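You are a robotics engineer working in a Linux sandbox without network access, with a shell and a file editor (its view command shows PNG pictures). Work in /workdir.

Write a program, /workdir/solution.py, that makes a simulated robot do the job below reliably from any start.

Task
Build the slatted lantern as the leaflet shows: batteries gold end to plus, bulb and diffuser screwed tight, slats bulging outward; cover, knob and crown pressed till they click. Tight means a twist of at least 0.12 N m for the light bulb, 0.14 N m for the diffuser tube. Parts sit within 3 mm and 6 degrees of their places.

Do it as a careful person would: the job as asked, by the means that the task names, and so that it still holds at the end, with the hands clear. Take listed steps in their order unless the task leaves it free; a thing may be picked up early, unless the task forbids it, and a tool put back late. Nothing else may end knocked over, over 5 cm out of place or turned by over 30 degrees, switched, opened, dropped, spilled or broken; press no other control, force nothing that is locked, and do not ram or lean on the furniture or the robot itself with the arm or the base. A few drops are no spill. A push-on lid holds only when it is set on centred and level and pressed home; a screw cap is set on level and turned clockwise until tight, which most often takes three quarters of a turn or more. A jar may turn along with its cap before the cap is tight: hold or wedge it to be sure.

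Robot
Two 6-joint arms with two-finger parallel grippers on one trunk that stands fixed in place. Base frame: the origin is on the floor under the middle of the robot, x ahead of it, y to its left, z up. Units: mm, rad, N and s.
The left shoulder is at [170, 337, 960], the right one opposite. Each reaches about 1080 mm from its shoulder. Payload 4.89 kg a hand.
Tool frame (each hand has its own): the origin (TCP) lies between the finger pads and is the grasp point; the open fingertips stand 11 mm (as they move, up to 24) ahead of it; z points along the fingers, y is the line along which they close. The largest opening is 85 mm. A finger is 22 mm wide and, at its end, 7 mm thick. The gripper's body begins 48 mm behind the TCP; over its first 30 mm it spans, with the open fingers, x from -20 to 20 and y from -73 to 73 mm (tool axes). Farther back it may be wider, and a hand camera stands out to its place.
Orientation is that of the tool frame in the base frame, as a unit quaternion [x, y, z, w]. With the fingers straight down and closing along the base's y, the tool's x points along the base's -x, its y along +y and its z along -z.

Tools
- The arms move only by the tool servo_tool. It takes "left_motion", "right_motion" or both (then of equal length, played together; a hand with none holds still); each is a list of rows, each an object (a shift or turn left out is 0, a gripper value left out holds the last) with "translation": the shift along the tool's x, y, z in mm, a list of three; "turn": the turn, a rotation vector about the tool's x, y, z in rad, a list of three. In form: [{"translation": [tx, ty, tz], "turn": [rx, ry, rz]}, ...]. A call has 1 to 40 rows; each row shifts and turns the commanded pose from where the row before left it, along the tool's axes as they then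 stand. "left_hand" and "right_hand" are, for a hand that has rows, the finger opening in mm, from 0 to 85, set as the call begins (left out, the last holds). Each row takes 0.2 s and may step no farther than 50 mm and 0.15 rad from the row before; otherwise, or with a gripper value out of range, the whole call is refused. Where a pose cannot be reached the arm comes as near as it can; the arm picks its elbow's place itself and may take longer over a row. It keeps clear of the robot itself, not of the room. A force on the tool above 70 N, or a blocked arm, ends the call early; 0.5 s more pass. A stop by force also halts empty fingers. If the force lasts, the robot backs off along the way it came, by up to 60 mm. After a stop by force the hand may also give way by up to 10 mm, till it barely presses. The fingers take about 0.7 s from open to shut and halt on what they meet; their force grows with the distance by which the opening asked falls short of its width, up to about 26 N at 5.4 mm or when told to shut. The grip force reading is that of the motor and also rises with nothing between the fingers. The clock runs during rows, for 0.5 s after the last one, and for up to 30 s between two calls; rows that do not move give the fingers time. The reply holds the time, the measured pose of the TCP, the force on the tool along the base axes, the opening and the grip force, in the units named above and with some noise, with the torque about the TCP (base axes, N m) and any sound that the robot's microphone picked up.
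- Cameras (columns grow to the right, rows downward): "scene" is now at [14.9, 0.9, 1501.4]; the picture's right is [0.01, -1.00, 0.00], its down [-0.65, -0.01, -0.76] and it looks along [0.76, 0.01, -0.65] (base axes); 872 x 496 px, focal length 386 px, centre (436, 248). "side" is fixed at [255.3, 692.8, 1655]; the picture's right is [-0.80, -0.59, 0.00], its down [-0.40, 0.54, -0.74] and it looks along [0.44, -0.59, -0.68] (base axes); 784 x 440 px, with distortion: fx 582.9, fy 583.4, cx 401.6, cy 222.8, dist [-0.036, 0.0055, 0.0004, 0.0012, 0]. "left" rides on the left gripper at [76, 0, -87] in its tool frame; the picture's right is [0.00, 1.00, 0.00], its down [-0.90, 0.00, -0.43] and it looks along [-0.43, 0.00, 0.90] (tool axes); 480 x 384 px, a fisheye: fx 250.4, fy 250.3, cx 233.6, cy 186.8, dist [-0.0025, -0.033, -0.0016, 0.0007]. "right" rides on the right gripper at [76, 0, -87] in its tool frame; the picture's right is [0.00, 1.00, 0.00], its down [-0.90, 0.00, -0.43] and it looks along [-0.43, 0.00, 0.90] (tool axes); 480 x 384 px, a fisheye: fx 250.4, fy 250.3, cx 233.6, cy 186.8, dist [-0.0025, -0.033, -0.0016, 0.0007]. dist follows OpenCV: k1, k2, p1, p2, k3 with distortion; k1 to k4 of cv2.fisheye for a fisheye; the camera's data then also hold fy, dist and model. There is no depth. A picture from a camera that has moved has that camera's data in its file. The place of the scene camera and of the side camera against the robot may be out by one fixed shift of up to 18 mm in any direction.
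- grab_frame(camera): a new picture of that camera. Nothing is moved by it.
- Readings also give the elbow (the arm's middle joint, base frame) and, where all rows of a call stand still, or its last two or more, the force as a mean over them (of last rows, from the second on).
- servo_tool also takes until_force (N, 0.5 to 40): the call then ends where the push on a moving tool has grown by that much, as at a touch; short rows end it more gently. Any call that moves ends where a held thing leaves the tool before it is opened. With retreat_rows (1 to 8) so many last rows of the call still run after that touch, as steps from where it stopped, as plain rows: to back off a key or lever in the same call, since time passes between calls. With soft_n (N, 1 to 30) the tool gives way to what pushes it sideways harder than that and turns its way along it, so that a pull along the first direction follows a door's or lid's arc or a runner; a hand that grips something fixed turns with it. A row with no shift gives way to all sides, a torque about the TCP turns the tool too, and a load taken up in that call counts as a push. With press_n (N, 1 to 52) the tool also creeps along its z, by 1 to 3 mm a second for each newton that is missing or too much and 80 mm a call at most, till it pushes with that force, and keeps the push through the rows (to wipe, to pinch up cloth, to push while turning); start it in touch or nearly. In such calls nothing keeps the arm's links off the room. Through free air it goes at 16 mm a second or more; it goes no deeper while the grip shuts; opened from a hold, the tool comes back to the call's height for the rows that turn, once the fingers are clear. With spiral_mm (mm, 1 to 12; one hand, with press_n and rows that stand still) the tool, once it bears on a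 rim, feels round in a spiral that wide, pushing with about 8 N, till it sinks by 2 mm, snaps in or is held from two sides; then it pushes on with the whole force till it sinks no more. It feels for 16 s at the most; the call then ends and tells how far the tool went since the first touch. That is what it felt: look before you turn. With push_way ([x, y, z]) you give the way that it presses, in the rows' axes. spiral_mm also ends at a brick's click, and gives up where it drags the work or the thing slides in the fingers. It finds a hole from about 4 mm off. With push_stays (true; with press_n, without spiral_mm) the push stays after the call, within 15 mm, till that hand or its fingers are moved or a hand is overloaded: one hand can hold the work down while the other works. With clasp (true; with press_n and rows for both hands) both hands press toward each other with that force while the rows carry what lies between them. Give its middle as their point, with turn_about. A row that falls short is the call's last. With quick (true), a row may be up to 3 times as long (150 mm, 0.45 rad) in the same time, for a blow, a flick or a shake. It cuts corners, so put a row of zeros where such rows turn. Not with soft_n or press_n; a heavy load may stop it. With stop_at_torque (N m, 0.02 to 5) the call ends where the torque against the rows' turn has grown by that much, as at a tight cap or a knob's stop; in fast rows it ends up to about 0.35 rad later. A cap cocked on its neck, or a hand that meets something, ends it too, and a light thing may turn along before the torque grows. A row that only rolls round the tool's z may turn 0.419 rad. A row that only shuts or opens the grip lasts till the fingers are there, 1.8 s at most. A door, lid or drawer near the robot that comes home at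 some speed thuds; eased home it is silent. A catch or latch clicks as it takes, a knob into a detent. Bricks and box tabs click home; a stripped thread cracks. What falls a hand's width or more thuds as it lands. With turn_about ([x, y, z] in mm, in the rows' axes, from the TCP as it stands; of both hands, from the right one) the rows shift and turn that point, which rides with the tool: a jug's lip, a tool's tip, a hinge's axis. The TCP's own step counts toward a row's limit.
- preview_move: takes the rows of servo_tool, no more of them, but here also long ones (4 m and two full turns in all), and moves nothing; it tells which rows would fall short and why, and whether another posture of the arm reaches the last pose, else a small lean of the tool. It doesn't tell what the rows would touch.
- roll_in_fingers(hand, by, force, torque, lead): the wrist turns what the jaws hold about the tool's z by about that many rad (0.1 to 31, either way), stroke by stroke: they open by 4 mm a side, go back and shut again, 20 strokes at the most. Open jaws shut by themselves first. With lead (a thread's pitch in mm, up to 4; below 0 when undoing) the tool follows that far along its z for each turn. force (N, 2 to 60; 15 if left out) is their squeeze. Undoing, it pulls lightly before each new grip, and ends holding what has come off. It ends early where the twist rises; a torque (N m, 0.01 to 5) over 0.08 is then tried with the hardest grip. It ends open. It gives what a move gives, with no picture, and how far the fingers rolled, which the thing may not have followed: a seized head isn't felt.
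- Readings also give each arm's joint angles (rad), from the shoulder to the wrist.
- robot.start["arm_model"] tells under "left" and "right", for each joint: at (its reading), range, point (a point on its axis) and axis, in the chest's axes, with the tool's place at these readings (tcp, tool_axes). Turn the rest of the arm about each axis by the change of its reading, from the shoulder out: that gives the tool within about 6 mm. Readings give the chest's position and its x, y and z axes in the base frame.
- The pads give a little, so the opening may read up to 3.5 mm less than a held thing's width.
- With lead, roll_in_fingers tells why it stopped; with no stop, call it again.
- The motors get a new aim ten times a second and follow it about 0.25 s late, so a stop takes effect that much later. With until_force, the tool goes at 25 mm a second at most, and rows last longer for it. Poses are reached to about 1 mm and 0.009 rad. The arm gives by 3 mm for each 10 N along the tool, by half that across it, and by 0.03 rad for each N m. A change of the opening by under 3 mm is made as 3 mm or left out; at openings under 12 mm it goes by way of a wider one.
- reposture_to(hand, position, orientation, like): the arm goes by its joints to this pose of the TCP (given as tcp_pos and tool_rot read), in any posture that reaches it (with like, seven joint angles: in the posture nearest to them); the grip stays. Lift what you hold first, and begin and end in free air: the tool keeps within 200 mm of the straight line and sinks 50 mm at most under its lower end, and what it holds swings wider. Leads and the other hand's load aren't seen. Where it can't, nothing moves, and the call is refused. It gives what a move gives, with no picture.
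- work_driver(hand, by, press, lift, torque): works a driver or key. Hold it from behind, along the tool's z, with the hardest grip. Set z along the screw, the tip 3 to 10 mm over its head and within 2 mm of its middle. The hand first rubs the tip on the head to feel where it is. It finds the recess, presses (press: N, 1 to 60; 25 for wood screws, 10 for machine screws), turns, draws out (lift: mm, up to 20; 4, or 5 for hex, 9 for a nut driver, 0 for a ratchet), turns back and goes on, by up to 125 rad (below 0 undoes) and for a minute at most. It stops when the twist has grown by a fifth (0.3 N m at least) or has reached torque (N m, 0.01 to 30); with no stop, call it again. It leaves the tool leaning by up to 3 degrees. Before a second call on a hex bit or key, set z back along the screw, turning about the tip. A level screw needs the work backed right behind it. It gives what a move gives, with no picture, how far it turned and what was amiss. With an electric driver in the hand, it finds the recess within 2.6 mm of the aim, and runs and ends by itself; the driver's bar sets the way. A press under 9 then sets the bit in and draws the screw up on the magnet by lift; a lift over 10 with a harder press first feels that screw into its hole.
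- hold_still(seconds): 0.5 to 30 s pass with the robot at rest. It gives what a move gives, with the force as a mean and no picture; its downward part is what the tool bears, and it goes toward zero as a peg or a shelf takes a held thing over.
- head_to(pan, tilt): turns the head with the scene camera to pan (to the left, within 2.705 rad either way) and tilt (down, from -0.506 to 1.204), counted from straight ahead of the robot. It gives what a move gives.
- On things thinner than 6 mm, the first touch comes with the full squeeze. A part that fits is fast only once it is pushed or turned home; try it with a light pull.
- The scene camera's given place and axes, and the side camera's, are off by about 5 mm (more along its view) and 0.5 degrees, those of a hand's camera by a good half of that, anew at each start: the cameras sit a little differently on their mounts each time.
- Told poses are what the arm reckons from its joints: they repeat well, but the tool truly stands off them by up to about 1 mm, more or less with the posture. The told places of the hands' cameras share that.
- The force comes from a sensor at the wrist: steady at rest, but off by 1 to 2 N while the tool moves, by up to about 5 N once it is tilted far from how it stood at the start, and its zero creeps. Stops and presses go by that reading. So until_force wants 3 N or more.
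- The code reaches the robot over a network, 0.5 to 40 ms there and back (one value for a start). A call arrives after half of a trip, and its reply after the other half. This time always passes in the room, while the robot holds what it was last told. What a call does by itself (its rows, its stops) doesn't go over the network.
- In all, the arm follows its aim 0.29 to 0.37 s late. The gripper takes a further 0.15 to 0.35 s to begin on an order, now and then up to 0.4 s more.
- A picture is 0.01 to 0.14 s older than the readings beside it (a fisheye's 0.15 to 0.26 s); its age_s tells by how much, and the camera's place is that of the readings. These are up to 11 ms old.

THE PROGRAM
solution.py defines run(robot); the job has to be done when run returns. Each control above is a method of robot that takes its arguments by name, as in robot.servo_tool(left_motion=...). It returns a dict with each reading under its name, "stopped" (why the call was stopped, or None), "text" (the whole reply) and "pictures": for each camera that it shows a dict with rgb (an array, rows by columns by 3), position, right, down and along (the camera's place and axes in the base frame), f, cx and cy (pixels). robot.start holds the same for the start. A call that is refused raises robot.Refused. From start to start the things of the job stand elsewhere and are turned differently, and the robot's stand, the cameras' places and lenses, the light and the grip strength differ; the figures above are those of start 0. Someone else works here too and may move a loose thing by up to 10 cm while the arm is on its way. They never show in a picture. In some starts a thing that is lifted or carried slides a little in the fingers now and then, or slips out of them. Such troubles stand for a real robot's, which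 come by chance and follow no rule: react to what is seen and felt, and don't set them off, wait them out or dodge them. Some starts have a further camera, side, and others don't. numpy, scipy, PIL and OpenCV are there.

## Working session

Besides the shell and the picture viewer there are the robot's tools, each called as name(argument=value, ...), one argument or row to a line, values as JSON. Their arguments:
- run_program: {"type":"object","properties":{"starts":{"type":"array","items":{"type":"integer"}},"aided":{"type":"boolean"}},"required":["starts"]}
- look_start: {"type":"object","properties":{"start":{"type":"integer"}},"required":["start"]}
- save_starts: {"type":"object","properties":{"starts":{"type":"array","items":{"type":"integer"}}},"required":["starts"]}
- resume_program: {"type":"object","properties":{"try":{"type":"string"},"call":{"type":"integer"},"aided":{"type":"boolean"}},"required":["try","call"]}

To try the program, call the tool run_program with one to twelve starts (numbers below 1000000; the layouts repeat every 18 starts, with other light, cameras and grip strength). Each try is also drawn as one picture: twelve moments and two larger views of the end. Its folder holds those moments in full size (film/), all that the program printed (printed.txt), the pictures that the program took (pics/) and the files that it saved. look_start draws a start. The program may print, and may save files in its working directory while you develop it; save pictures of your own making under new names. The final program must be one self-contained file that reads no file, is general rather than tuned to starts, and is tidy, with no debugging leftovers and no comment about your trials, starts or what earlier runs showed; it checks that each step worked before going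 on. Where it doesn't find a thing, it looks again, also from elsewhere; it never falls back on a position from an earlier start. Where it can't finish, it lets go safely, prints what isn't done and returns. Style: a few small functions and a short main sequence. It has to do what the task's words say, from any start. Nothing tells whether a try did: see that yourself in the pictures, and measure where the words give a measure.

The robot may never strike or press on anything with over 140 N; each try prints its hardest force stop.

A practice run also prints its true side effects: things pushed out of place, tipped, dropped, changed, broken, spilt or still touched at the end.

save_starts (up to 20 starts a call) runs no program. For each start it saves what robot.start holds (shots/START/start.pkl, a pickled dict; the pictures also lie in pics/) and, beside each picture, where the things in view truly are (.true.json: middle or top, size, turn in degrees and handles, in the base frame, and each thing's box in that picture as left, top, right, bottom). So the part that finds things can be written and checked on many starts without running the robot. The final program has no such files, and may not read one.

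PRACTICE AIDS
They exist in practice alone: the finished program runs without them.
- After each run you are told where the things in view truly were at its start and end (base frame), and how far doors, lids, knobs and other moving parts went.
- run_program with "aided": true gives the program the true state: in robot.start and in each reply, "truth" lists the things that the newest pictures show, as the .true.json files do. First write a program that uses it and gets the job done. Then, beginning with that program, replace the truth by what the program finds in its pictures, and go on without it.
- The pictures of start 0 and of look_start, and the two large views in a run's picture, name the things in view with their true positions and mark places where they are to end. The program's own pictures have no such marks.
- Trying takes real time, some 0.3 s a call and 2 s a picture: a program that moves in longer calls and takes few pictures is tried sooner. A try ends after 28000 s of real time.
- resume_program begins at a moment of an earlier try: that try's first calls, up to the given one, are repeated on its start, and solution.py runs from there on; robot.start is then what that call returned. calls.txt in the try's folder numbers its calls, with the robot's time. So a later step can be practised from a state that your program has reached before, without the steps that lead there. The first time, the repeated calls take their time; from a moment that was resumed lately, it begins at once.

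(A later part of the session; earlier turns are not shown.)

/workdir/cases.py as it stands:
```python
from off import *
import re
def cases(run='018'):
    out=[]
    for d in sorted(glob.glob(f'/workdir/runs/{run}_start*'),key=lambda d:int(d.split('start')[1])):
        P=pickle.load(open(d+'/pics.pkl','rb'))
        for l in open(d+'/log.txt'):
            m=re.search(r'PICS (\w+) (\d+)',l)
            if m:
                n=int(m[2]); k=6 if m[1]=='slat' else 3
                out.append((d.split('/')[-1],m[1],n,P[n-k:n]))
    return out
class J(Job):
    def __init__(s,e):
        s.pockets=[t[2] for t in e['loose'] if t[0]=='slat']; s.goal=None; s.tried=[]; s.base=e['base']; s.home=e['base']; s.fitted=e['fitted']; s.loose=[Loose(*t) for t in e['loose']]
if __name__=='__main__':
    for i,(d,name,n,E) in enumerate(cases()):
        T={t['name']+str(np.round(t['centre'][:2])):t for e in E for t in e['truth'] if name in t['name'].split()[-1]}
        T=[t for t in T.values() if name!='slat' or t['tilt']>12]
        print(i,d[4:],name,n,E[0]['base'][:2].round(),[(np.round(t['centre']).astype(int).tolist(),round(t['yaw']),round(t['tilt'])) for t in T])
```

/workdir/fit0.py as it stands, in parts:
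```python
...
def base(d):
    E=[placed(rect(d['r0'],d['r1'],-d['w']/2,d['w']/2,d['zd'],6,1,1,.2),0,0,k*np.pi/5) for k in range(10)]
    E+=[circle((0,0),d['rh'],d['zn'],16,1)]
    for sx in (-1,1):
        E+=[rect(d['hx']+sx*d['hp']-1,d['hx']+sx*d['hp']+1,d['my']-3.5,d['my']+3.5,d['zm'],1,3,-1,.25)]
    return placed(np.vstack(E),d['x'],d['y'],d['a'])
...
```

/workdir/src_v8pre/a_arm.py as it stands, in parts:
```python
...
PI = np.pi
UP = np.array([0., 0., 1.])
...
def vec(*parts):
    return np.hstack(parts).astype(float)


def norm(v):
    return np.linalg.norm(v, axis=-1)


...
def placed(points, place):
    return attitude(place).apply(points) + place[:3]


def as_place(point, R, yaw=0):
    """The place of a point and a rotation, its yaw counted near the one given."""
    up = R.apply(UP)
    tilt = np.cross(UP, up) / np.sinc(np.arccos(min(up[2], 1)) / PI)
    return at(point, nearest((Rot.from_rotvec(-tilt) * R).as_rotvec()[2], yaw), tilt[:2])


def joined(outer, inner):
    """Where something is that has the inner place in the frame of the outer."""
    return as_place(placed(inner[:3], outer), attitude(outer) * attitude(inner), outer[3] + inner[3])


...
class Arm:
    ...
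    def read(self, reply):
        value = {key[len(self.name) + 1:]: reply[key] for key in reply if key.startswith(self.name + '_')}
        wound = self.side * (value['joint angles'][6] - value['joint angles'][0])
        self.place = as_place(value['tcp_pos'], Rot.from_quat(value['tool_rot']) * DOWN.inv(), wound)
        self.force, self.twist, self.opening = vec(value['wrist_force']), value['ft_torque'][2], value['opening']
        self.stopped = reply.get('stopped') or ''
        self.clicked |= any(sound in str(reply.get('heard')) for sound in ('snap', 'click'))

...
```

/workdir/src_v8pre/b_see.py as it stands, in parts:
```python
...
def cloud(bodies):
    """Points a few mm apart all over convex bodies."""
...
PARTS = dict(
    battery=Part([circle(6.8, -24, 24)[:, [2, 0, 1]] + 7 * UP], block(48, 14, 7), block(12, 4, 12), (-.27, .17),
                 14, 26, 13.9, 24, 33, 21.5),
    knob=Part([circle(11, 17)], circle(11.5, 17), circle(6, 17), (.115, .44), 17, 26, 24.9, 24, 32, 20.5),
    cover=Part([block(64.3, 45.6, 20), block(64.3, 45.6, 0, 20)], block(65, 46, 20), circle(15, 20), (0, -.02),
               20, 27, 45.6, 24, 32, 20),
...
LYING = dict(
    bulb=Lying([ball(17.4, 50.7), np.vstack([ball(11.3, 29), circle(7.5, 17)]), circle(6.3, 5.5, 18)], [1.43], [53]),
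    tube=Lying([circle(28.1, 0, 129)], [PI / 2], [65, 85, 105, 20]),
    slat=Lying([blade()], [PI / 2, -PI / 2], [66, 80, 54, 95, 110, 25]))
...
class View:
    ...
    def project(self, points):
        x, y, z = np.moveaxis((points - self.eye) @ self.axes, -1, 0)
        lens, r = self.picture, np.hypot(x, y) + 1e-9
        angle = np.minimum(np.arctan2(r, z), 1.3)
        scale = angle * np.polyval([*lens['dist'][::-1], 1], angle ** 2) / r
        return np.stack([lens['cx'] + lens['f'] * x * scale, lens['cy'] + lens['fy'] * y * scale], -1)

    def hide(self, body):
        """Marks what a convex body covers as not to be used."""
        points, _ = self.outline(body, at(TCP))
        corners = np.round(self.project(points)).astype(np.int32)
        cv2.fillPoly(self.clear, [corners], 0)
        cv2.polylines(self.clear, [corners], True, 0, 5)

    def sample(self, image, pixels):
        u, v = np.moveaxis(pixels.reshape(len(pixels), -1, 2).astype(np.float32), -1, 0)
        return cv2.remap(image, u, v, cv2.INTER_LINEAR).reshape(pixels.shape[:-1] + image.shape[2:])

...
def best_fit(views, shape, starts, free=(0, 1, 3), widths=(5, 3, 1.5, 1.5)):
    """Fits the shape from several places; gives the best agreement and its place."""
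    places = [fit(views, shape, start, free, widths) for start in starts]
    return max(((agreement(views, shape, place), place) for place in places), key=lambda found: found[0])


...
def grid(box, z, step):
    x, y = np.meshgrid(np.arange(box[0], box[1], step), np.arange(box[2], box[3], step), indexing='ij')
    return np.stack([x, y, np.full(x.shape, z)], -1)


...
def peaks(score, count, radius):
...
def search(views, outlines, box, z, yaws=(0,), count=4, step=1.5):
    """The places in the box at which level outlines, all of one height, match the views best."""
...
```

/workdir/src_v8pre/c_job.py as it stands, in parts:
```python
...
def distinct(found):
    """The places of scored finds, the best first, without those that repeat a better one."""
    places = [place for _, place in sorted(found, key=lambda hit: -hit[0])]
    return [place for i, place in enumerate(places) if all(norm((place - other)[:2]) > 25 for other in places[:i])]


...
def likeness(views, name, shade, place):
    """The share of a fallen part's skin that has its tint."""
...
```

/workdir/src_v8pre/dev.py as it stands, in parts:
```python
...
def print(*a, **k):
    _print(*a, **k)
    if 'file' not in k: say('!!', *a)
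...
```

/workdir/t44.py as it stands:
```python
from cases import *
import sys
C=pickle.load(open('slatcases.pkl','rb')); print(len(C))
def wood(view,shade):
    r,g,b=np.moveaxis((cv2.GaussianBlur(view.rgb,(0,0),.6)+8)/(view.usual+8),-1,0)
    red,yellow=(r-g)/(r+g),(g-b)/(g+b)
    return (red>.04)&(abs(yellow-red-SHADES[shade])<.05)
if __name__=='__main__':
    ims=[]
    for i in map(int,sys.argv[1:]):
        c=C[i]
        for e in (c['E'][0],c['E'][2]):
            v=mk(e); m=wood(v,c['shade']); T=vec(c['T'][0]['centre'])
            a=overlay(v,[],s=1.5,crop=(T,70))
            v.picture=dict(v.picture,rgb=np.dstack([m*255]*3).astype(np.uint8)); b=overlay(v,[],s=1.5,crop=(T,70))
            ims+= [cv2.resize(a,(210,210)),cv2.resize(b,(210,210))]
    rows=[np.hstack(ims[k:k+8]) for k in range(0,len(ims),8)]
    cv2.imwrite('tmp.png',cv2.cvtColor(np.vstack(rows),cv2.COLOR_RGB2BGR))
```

```bash
cd /workdir && cat > t45.py <<'E'
from t44 import *
CEN=vec(-10.3,0,71.5)
def strewn_slats(views, shade, box, z, N=2000, K=24, M=12, IT=25, S=10):
    random, middle = np.random.default_rng(0), vec(-8, 0, 68)
    skin = cloud(LYING['slat'].shape)[::17] - middle
    maps = [cv2.GaussianBlur((2. * wood(view, shade) - 1) * view.clear, (0, 0), .8) for view in views]
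    def seen(points): return np.array([view.sample(image, view.project(points)) for view, image in zip(views, maps)])
    def gain(middles, R):
        rays = np.array([R.inv().apply(view.eye - middles) for view in views])
        gains = seen(middles[:, None] + skin @ R.inv().as_matrix()).mean(2) * (abs(rays) @ (.2, 1, .04) / norm(rays)) ** POW
        return gains.sum(0) - .5 * gains.max(0) - (R.apply(UP)[:, 2] < -.4)
    points = np.stack([grid(box, z + h, 4) for h in range(3, 100, 5)], 2)
    hull = seen(points); hull = hull.sum(0) - .5 * hull.max(0)
    spots = [points[ij][hull[ij].argmax()] for ij in peaks(cv2.GaussianBlur(hull.max(2), (0, 0), 1.5), S, 10)]
    middles, R = np.repeat(spots, N, 0) + random.normal(size=(S * N, 3)) * (4, 4, 8), Rot.random(S * N, random)
    best = (np.argsort(-gain(middles, R).reshape(S, N))[:, :K] + N * np.arange(S)[:, None]).ravel()
    middles, R = middles[best], R[best]; K *= S
    for scale in np.geomspace(1, .08, IT):
        steps = random.normal(size=(K, M, 6)) * (5, 4, 14, .12, .12, .6) * scale * random.random((K, M, 1))*1.5
        steps[:, 0] = 0
        steps[:, 1:4, 3:] += PI * np.eye(3)
        steps, R = steps.reshape(-1, 6), R[np.arange(K).repeat(M)]
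        middles, R = middles.repeat(M, 0) + R.apply(steps[:, :3]), R * Rot.from_rotvec(steps[:, 3:])
        scores = gain(middles, R)
        best = scores.reshape(K, M).argmax(1) + M * np.arange(K)
        middles, R, scores = middles[best], R[best], scores[best]
    return [(s, as_place(m - r.apply(middle), r)) for s, m, r in zip(scores, middles, R)]
POW=.7
def hide_known(job, view):
    for name, place in [(t.name,t.place) for t in job.loose] + [(n, joined(job.base, s)) for n, s in job.fitted]:
        if name in ('slat','tube','crown'): view.hide(placed(np.vstack(PARTS[name].shape), place))
if __name__=='__main__':
  for i,c in enumerate(C):
    if i%2!=int(sys.argv[1]): continue
    job=J(c['E'][0]); V=[mk(e) for e in c['E']]; t0=time.time()
    for v in V: hide_known(job,v)
    x,y=placed((-28,0,0),job.base)[:2]; box=(x-240,x+260,y-200,y+500)
    F=strewn_slats(V,c['shade'],box,job.base[2]); t1=time.time()
    D=distinct(F)[:10]; out=[]
    for p in D:
        g=max(s for s,q in F if q is p)
        sh,q=best_fit(V,LYING['slat'].shape,[p],range(6),(3,2,1.5,1.5))
        t=min(c['T'],key=lambda t:norm(placed(CEN,q)-t['centre'])); L=likeness(V,'slat',c['shade'],q)
        out.append((sh*L,f"| g{g:.2f} a{sh:.2f} L{L:.2f} e{norm(placed(CEN,p)-t['centre']):.0f}>{norm(placed(CEN,q)-t['centre']):.0f} t{np.degrees(norm(q[4:])):.0f}/{t['tilt']}",norm(placed(CEN,q)-t['centre']),abs(np.degrees(norm(q[4:]))-t['tilt'])))
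    out.sort(reverse=True)
    wrong=[o[1] for o in out if o[2]>40][:1]
    good=out[0][2]<6 and out[0][3]<5
    print(i,c['run'][:3]+c['run'][9:],c['shade'][0],f'{t1-t0:.0f}s','ok' if good else 'BAD',out[0][1],*(wrong if good else [o[1] for o in out[1:2]]),flush=True)
E
(python3 t45.py 0 > o0.txt & python3 t45.py 1 > o1.txt; wait); cat o0.txt o1.txt | sort -n
```

```text
0 0200 d 2s ok | g2.28 a0.81 L1.00 e7>1 t87/89 | g-0.10 a0.62 L0.56 e251>251 t76/89
1 0201 d 2s ok | g2.08 a0.90 L0.93 e10>4 t68/68 | g0.54 a0.30 L0.34 e65>65 t66/68
2 0201 d 2s ok | g2.22 a0.92 L0.92 e7>2 t76/76 | g1.56 a0.58 L0.99 e58>54 t53/76
3 0201 d 2s ok | g2.30 a0.87 L0.89 e20>2 t90/90 | g-0.09 a0.32 L0.42 e168>167 t30/90
4 0201 d 2s ok | g2.22 a0.88 L0.89 e12>4 t90/90 | g0.17 a0.40 L0.42 e140>140 t39/90
5 0201 d 2s BAD | g0.28 a0.90 L1.00 e159>149 t4/94 | g2.46 a0.85 L0.94 e10>4 t90/90
6 0201 d 2s BAD | g0.29 a0.92 L0.96 e171>161 t4/90 | g2.47 a0.87 L0.94 e9>4 t90/90
7 02010 d 2s ok | g1.98 a0.90 L0.94 e14>1 t77/77 | g0.15 a0.42 L0.42 e142>145 t19/77
8 02012 p 1s BAD | g0.39 a0.64 L0.66 e341>347 t78/90 | g0.39 a0.60 L0.69 e24>25 t61/90
9 0202 p 1s ok | g2.78 a0.92 L1.00 e6>1 t82/83 | g0.73 a0.38 L0.85 e223>223 t30/83
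10 0202 p 1s ok | g1.18 a0.89 L0.53 e3>2 t100/100 | g0.56 a0.33 L0.83 e269>273 t22/100
11 0203 d 2s ok | g1.26 a0.89 L1.00 e8>2 t34/35 | g0.21 a0.40 L0.50 e227>231 t15/35
12 0203 d 2s BAD | g1.75 a0.72 L1.00 e21>12 t35/35 | g1.59 a0.78 L0.82 e11>3 t95/86
13 0205 p 1s ok | g2.79 a0.90 L1.00 e8>2 t92/90 | g1.68 a0.45 L0.97 e41>42 t46/90
14 0207 p 2s ok | g2.22 a0.94 L0.98 e14>1 t75/77 | g0.39 a0.49 L0.64 e345>345 t103/77
15 0207 p 2s ok | g2.46 a0.95 L1.00 e9>1 t78/79 | g0.41 a0.47 L0.67 e341>353 t70/79
16 0207 d 2s ok | g2.36 a0.88 L0.92 e8>4 t91/90 | g0.25 a0.52 L0.48 e141>136 t16/90
17 0207 p 2s BAD | g0.47 a0.59 L0.69 e366>380 t74/82 | g0.49 a0.60 L0.68 e360>393 t100/82
18 0208 d 2s ok | g2.35 a0.92 L0.93 e13>3 t89/90 | g0.25 a0.31 L0.48 e143>143 t9/90
19 0208 d 2s BAD | g2.38 a0.86 L1.00 e4>12 t88/90 | g2.27 a0.85 L1.00 e5>3 t90/90
20 0208 d 2s ok | g2.36 a0.86 L1.00 e14>3 t90/90 | g0.78 a0.53 L0.85 e40>45 t22/75
21 0208 d 1s ok | g2.44 a0.91 L1.00 e5>1 t91/90 | g1.32 a0.57 L1.00 e41>48 t45/90
22 0210 p 2s ok | g0.64 a0.90 L1.00 e7>0 t5/6 | g0.43 a0.56 L0.66 e418>433 t74/6
23 0210 d 2s BAD | g2.12 a0.78 L1.00 e6>6 t93/90 | g2.12 a0.76 L1.00 e6>8 t90/90
24 0210 d 2s BAD | g2.12 a0.75 L1.00 e6>6 t90/90 | g2.15 a0.72 L1.00 e4>10 t92/90
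25 0211 d 2s ok | g2.14 a0.88 L0.96 e3>2 t93/90 | g-0.13 a0.26 L0.38 e187>186 t28/90
26 0211 d 2s ok | g2.24 a0.85 L0.98 e8>5 t95/90 | g0.21 a0.38 L0.35 e156>157 t12/90
27 02111 d 2s ok | g1.68 a0.86 L0.69 e14>2 t93/90 | g1.16 a0.55 L0.75 e40>47 t9/90
28 02111 d 2s ok | g1.61 a0.85 L0.69 e10>2 t91/90 | g1.08 a0.60 L0.71 e54>55 t18/90
29 02111 d 2s ok | g1.60 a0.78 L0.69 e6>2 t91/90 | g-0.15 a0.39 L0.34 e44>42 t110/90
30 02113 p 2s BAD | g0.54 a0.34 L0.83 e291>303 t11/6 | g0.78 a0.43 L0.58 e436>436 t99/6
31 02114 d 2s ok | g3.13 a0.80 L1.00 e11>3 t77/77 | g0.69 a0.32 L0.51 e90>86 t88/77
32 02114 p 2s ok | g0.57 a0.80 L1.00 e11>2 t0/0 | g0.62 a0.51 L0.95 e417>418 t55/0
33 02114 d 1s ok | g2.33 a0.82 L1.00 e7>4 t90/90 | g1.05 a0.38 L0.77 e43>44 t15/90
34 0212 d 2s BAD | g0.17 a0.28 L0.50 e221>222 t33/5 | g0.22 a0.36 L0.25 e195>194 t11/5
35 0212 d 2s ok | g1.73 a0.87 L0.81 e6>4 t96/97 | g0.14 a0.42 L0.81 e213>209 t18/97
36 0212 d 2s ok | g0.91 a0.87 L0.62 e6>2 t87/87 | g0.20 a0.33 L0.79 e325>321 t16/97
37 0212 d 2s ok | g0.87 a0.88 L0.61 e12>2 t87/87 | g0.18 a0.39 L0.88 e323>322 t15/96
38 0215 d 2s BAD | g0.01 a0.00 L0.00 e199>196 t31/0 | g0.01 a0.00 L0.00 e189>186 t16/0
39 0216 d 2s ok | g0.10 a0.85 L0.96 e13>2 t5/5 | g-0.01 a0.47 L0.42 e236>234 t55/5
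40 0219 p 2s ok | g0.71 a0.94 L0.98 e10>2 t18/19 | g0.41 a0.46 L0.56 e447>450 t110/19
41 0219 d 2s BAD | g0.08 a0.29 L0.00 e199>202 t18/19 | g0.00 a0.30 L0.00 e149>149 t19/19
42 0219 p 2s BAD | g0.44 a0.84 L1.00 e16>8 t2/2 | g2.45 a0.89 L0.94 e11>2 t80/80
43 02243 d 2s ok | g1.98 a0.87 L0.98 e6>2 t89/90 | g0.01 a0.18 L0.21 e347>345 t15/90
44 02243 d 2s ok | g1.83 a0.90 L0.93 e4>3 t89/90 | g1.07 a0.60 L0.93 e39>41 t41/90
45 02336 p 2s BAD | g1.25 a0.69 L0.83 e9>11 t110/71 | g1.45 a0.67 L0.83 e12>3 t78/71
46 02337 p 1s ok | g0.66 a0.88 L1.00 e8>2 t5/5 | g0.62 a0.65 L0.83 e384>382 t36/5
47 02338 d 2s BAD | g0.03 a0.40 L0.00 e166>168 t19/5 | g0.00 a0.00 L0.04 e349>349 t17/5
48 02338 p 1s ok | g2.22 a0.93 L0.84 e9>2 t81/82 | g0.67 a0.64 L0.75 e423>412 t47/82
49 02338 p 2s BAD | g0.63 a0.67 L0.75 e187>188 t88/0 | g0.66 a0.66 L0.76 e182>179 t88/0
50 02339 p 2s ok | g1.31 a0.87 L1.00 e6>4 t29/29 | g0.67 a0.40 L0.65 e307>315 t30/29
51 02340 p 2s ok | g2.35 a0.89 L1.00 e5>4 t50/53 | g0.38 a0.73 L0.68 e361>367 t94/53
52 02340 d 2s ok | g1.86 a0.88 L0.85 e8>6 t91/90 | g1.17 a0.58 L1.00 e42>46 t38/90
53 02340 d 2s ok | g1.99 a0.87 L0.96 e5>5 t89/90 | g0.20 a0.41 L0.48 e178>175 t14/90
54 02340 d 1s ok | g1.81 a0.95 L0.81 e13>2 t92/90 | g0.19 a0.42 L0.44 e163>162 t27/90
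55 02340 d 2s ok | g1.64 a0.94 L0.75 e7>2 t93/90 | g-0.10 a0.72 L0.50 e321>325 t12/90
56 02341 d 2s BAD | g2.52 a0.69 L0.98 e7>8 t82/90 | g2.23 a0.60 L0.93 e12>11 t91/90
57 02342 d 2s ok | g2.36 a0.80 L0.94 e5>5 t95/96 | g-0.03 a0.36 L0.60 e226>224 t24/96
58 02343 p 1s ok | g1.02 a0.88 L0.62 e13>3 t85/85 | g0.41 a0.70 L0.63 e324>330 t72/85
59 02344 p 1s ok | g2.74 a0.91 L1.00 e9>3 t77/79 | g0.42 a0.58 L0.72 e336>347 t108/79
60 02344 d 1s ok | g2.04 a0.91 L0.91 e15>3 t76/73 | g1.04 a0.61 L0.59 e62>52 t92/73
61 02344 d 2s ok | g2.18 a0.87 L0.91 e10>2 t82/80 | g0.85 a0.58 L0.69 e58>43 t118/80
62 02344 d 2s BAD | g2.06 a0.82 L0.98 e19>8 t100/85 | g1.97 a0.73 L0.98 e22>23 t85/85
63 02345 d 2s BAD | g0.20 a0.65 L0.56 e41>37 t5/5 | g0.22 a0.38 L0.35 e256>256 t19/5
64 02345 p 2s ok | g0.55 a0.89 L1.00 e6>0 t3/3 | g0.66 a0.44 L0.83 e301>306 t20/3
65 02345 p 2s ok | g2.01 a0.93 L0.99 e13>3 t82/82 | g0.56 a0.61 L0.69 e451>449 t102/82
66 02549 p 1s BAD | g1.25 a0.76 L1.00 e11>6 t5/2 | g0.50 a0.48 L0.68 e82>71 t77/2
67 02549 d 2s BAD | g0.12 a0.34 L0.50 e76>65 t96/1 | g0.51 a0.31 L0.43 e120>118 t41/1
68 02558 d 2s ok | g2.48 a0.90 L0.95 e7>1 t98/98 | g0.04 a0.58 L0.33 e337>333 t22/98
69 02970 p 2s ok | g0.93 a0.86 L0.94 e4>2 t48/49 | g0.41 a0.66 L0.75 e573>573 t89/49
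70 02977 p 1s ok | g0.58 a0.79 L0.81 e6>4 t92/95 | g0.54 a0.54 L0.69 e527>547 t71/95
71
71
```

```bash
cd /workdir && for r in runs/02[2-9]_start*; do [ -f $r/log.txt ] && grep -hE "fallen|closer|  close |RETRIEVED" $r/log.txt | awk -v r=${r#runs/} '/fallen/{n=$5; if(n=="")n=$4} /closer/{c=$NF} / close /{printf "%s %s closer %s  w %s\n", r, n, c, gensub(/.* w ([0-9.]+) ([0-9.]+).*/,"\\1/\\2",1); c="-"}' ; done | grep -v "closer -" | column -c 200
```

```text
bash: column: command not found
```

```bash
cd /workdir && python3 - <<'E'
import glob,re
for d in sorted(glob.glob('runs/02[2-9]_start*')):
    try: L=open(d+'/log.txt').read().splitlines()
    except: continue
    out=[];n='';c=None
    for l in L:
        m=re.search(r'fallen (\w+)',l)
        if m: n=m[1]
        m=re.search(r'closer .*\] ([\d.]+)',l)
        if m: c=m[1]
        m=re.search(r'  close .* w ([\d.]+) ([\d.]+)',l)
        if m and c: out.append(f'{n} {c} {m[1]}/{m[2]}'); c=None
    if out: print(d[5:],'; '.join(out))
E
```

```text
022_start43 slat 0.85 26.7/0.0; slat 0.85 26.7/0.0; slat 0.67 27.6/0.0; slat 0.84 26.7/35.3; slat 0.86 31.0/39.1; slat 0.82 30.9/39.1; slat 0.81 29.3/39.1; slat 0.84 26.7/35.3; slat 0.83 26.7/35.3; slat 0.82 26.7/35.3; slat 0.82 31.0/39.1; slat 0.82 29.3/36.0; slat 0.82 26.7/36.5; slat 0.84 30.9/39.1; slat 0.81 30.9/39.1; slat 0.79 26.7/35.5; slat 0.83 31.0/39.6; slat 0.81 29.3/36.5; slat 0.81 30.9/39.6; slat 0.84 30.9/39.6; slat 0.88 26.7/34.3
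022_start44 battery 0.73 48.0/55.9; battery 0.65 48.0/55.9; battery 0.81 13.9/14.0; crown 0.93 29.6/29.7; crown 0.92 29.6/29.7
023_start36 ring 0.92 46.8/46.8; bulb 0.58 34.7/34.4
023_start37 battery 0.91 13.9/13.6; battery 0.63 13.9/14.0; knob 0.83 24.9/24.8; cover 0.87 45.6/45.6
023_start38 slat 0.84 4.8/5.1; slat 0.81 27.6/27.5; slat 0.92 4.8/4.9
023_start40 slat 0.85 29.3/37.6; slat 0.76 26.7/27.6; slat 0.56 29.3/36.8; slat 0.77 30.9/31.9; slat 0.66 31.0/38.9; slat 0.64 30.9/38.9
023_start41 ring 0.89 46.8/46.8; tube 0.94 56.2/54.8
023_start42 ring 0.95 46.8/46.7; bulb 0.64 34.8/34.6; tube 0.84 56.2/55.5; slat 0.68 31.0/31.9
023_start43 ring 0.94 46.8/46.8; bulb 0.62 34.8/34.8; bulb 0.63 34.7/42.5; tube 0.94 56.2/55.2; slat 0.87 29.3/30.5
023_start44 slat 0.9 30.9/32.0; slat 0.81 27.6/27.1; slat 0.85 30.9/32.0; slat 0.84 31.0/32.4
023_start45 slat 0.92 4.8/4.9; slat 0.88 31.0/31.5
025_start49 slat 0.87 4.8/4.8; slat 0.82 4.8/4.8; slat 0.82 4.8/4.8
025_start55 battery 0.69 48.0/0.0; battery 0.81 48.0/56.4; battery 0.7 13.9/22.5; battery 0.75 48.0/51.9; battery 0.66 48.0/28.8; battery 0.76 48.0/51.6; battery 0.61 48.0/51.9
025_start58 battery 0.64 13.9/13.9; slat 0.8 31.0/31.9
026_start61 bulb 0.51 34.8/34.1; bulb 0.57 34.8/34.3; bulb 0.79 34.4/33.6; bulb 0.93 34.4/33.6
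028_start3 tube 0.85 56.2/55.0
029_start70 slat 0.54 4.8/5.8; slat 0.57 27.6/36.0; slat 0.58 29.3/38.2
```

```bash
cd /workdir && grep -H -B2 "left the tool" runs/*/log.txt | grep -E "left the tool|part " | sed -e 's/runs.//; s/.log.txt.//; s/  */ /g; s/servo//; s/the held thing.*//; s/F \[.*//; s/true.*//' | cut -c1-120
```

```text
013_start1[1544s c1022 p120] part crown [ 796.29 -384.99 745.21 0. 0. 0. ] 0.84 
013_start1[1557s c1032 p121]  {} [ 795.9 -385.1 938.4] 
015_start0[149s c92 p26] part battery [ 784.92 -315.46 744.83 4.71 0. ] 0.74 
015_start0[157s c99 p27]  {} [ 770.7 -176.9 831.5] 
015_start9[1045s c623 p106] part slat [787.82 275.55 744.56 -0.07 -0.01] 0.79 
015_start9[1055s c630 p107]  {} [ 787.3 277.1 1017.7] 
017_start22[86s c54 p21] part battery [ 782.11 -372.27 745.15 4.71 0. ] 0.76 
017_start22[96s c59 p21]  {} [ 797.9 -108.3 815.7] 
017_start22[164s c108 p35] part battery [ 814.77 -102.12 741.15 1.82 0. ] 0.47 
017_start22[179s c117 p35]  {} [769.4 32.8 827.9] 
020_start0[512s c294 p57] part knob [ 738.26 -128.36 744.63 0. -0.04] 0.85 
020_start0[525s c303 p57]  {} [766.3 -55.3 794.9] 
020_start1[922s c538 p101]  {} [ 639.5 -0.5 1067.5] 
020_start8[395s c206 p39]  {} [ 873.4 75.4 1072.6] 
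021_start1[987s c578 p108]  {} [857.6 62.6 771.4] 
021_start5[340s c210 p43]  {} [ 727.5 -9.9 1109.5] 
021_start9[392s c206 p39]  {} [712.6 -83.1 781.5] 
022_start43[1456s c806 p87] part slat [766.18 378.88 744.64 -0. -0. ] 0.89 
022_start43[1470s c815 p87]  {} [791.1 319.7 945.5] 
022_start44[188s c115 p25] part battery [729.74 30.48 762.68 -1.51 0. ] 0.76 
022_start44[198s c123 p25]  {} [730. 31.3 810.4] 
022_start44[1898s c1050 p116] part crown [ 905.89 -334.89 744.62 0. 0. ] 0.85 
022_start44[1911s c1059 p116]  {} [ 838.2 -246.5 810.9] 
022_start44[2000s c1115 p128] part crown [ 905.93 -334.43 744.62 0. 0. ] 0.77 
022_start44[2013s c1124 p128]  {} [ 846.5 -263.2 810.3] 
023_start44[610s c333 p52]  {} [875.2 130.2 813.6] 
025_start44[1679s c930 p93] part crown [ 905.71 -334.79 744.1 0. 0. ] 0.83 
025_start44[1690s c938 p93]  {} [ 906. -334.5 811.1] 
025_start55[405s c265 p60]  {} [659.9 -1.4 798.5] 
025_start58[87s c53 p21] part battery [ 782.98 -371.82 744.59 4.72 0. ] 0.78 
025_start58[102s c61 p21]  {} [770.8 32.3 826. ] 
025_start58[1630s c851 p93] part slat [789.98 282.51 745.2 -0.02 -0. ] 0.85 
025_start58[1644s c860 p93]  {} [789.9 282.6 919.5] 
027_start2[298s c185 p53] part slat [666.9 149.55 744.21 -0.1 -0.02] 0.90 
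027_start2[342s c213 p61]  {} [ 677.7 115.6 1094.5] 
029_start70[1081s c560 p63] part slat [866.33 346.65 744.25 0.04 -0.01] 0.85 
029_start70[1089s c565 p63]  {} [866.1 347.7 917.8] 
029_start77[1037s c523 p61] part slat [854.77 241.94 744.9 0.07 -0. ] 0.88 
029_start77[1051s c532 p61]  {} [836.7 242.8 945.8] 
```

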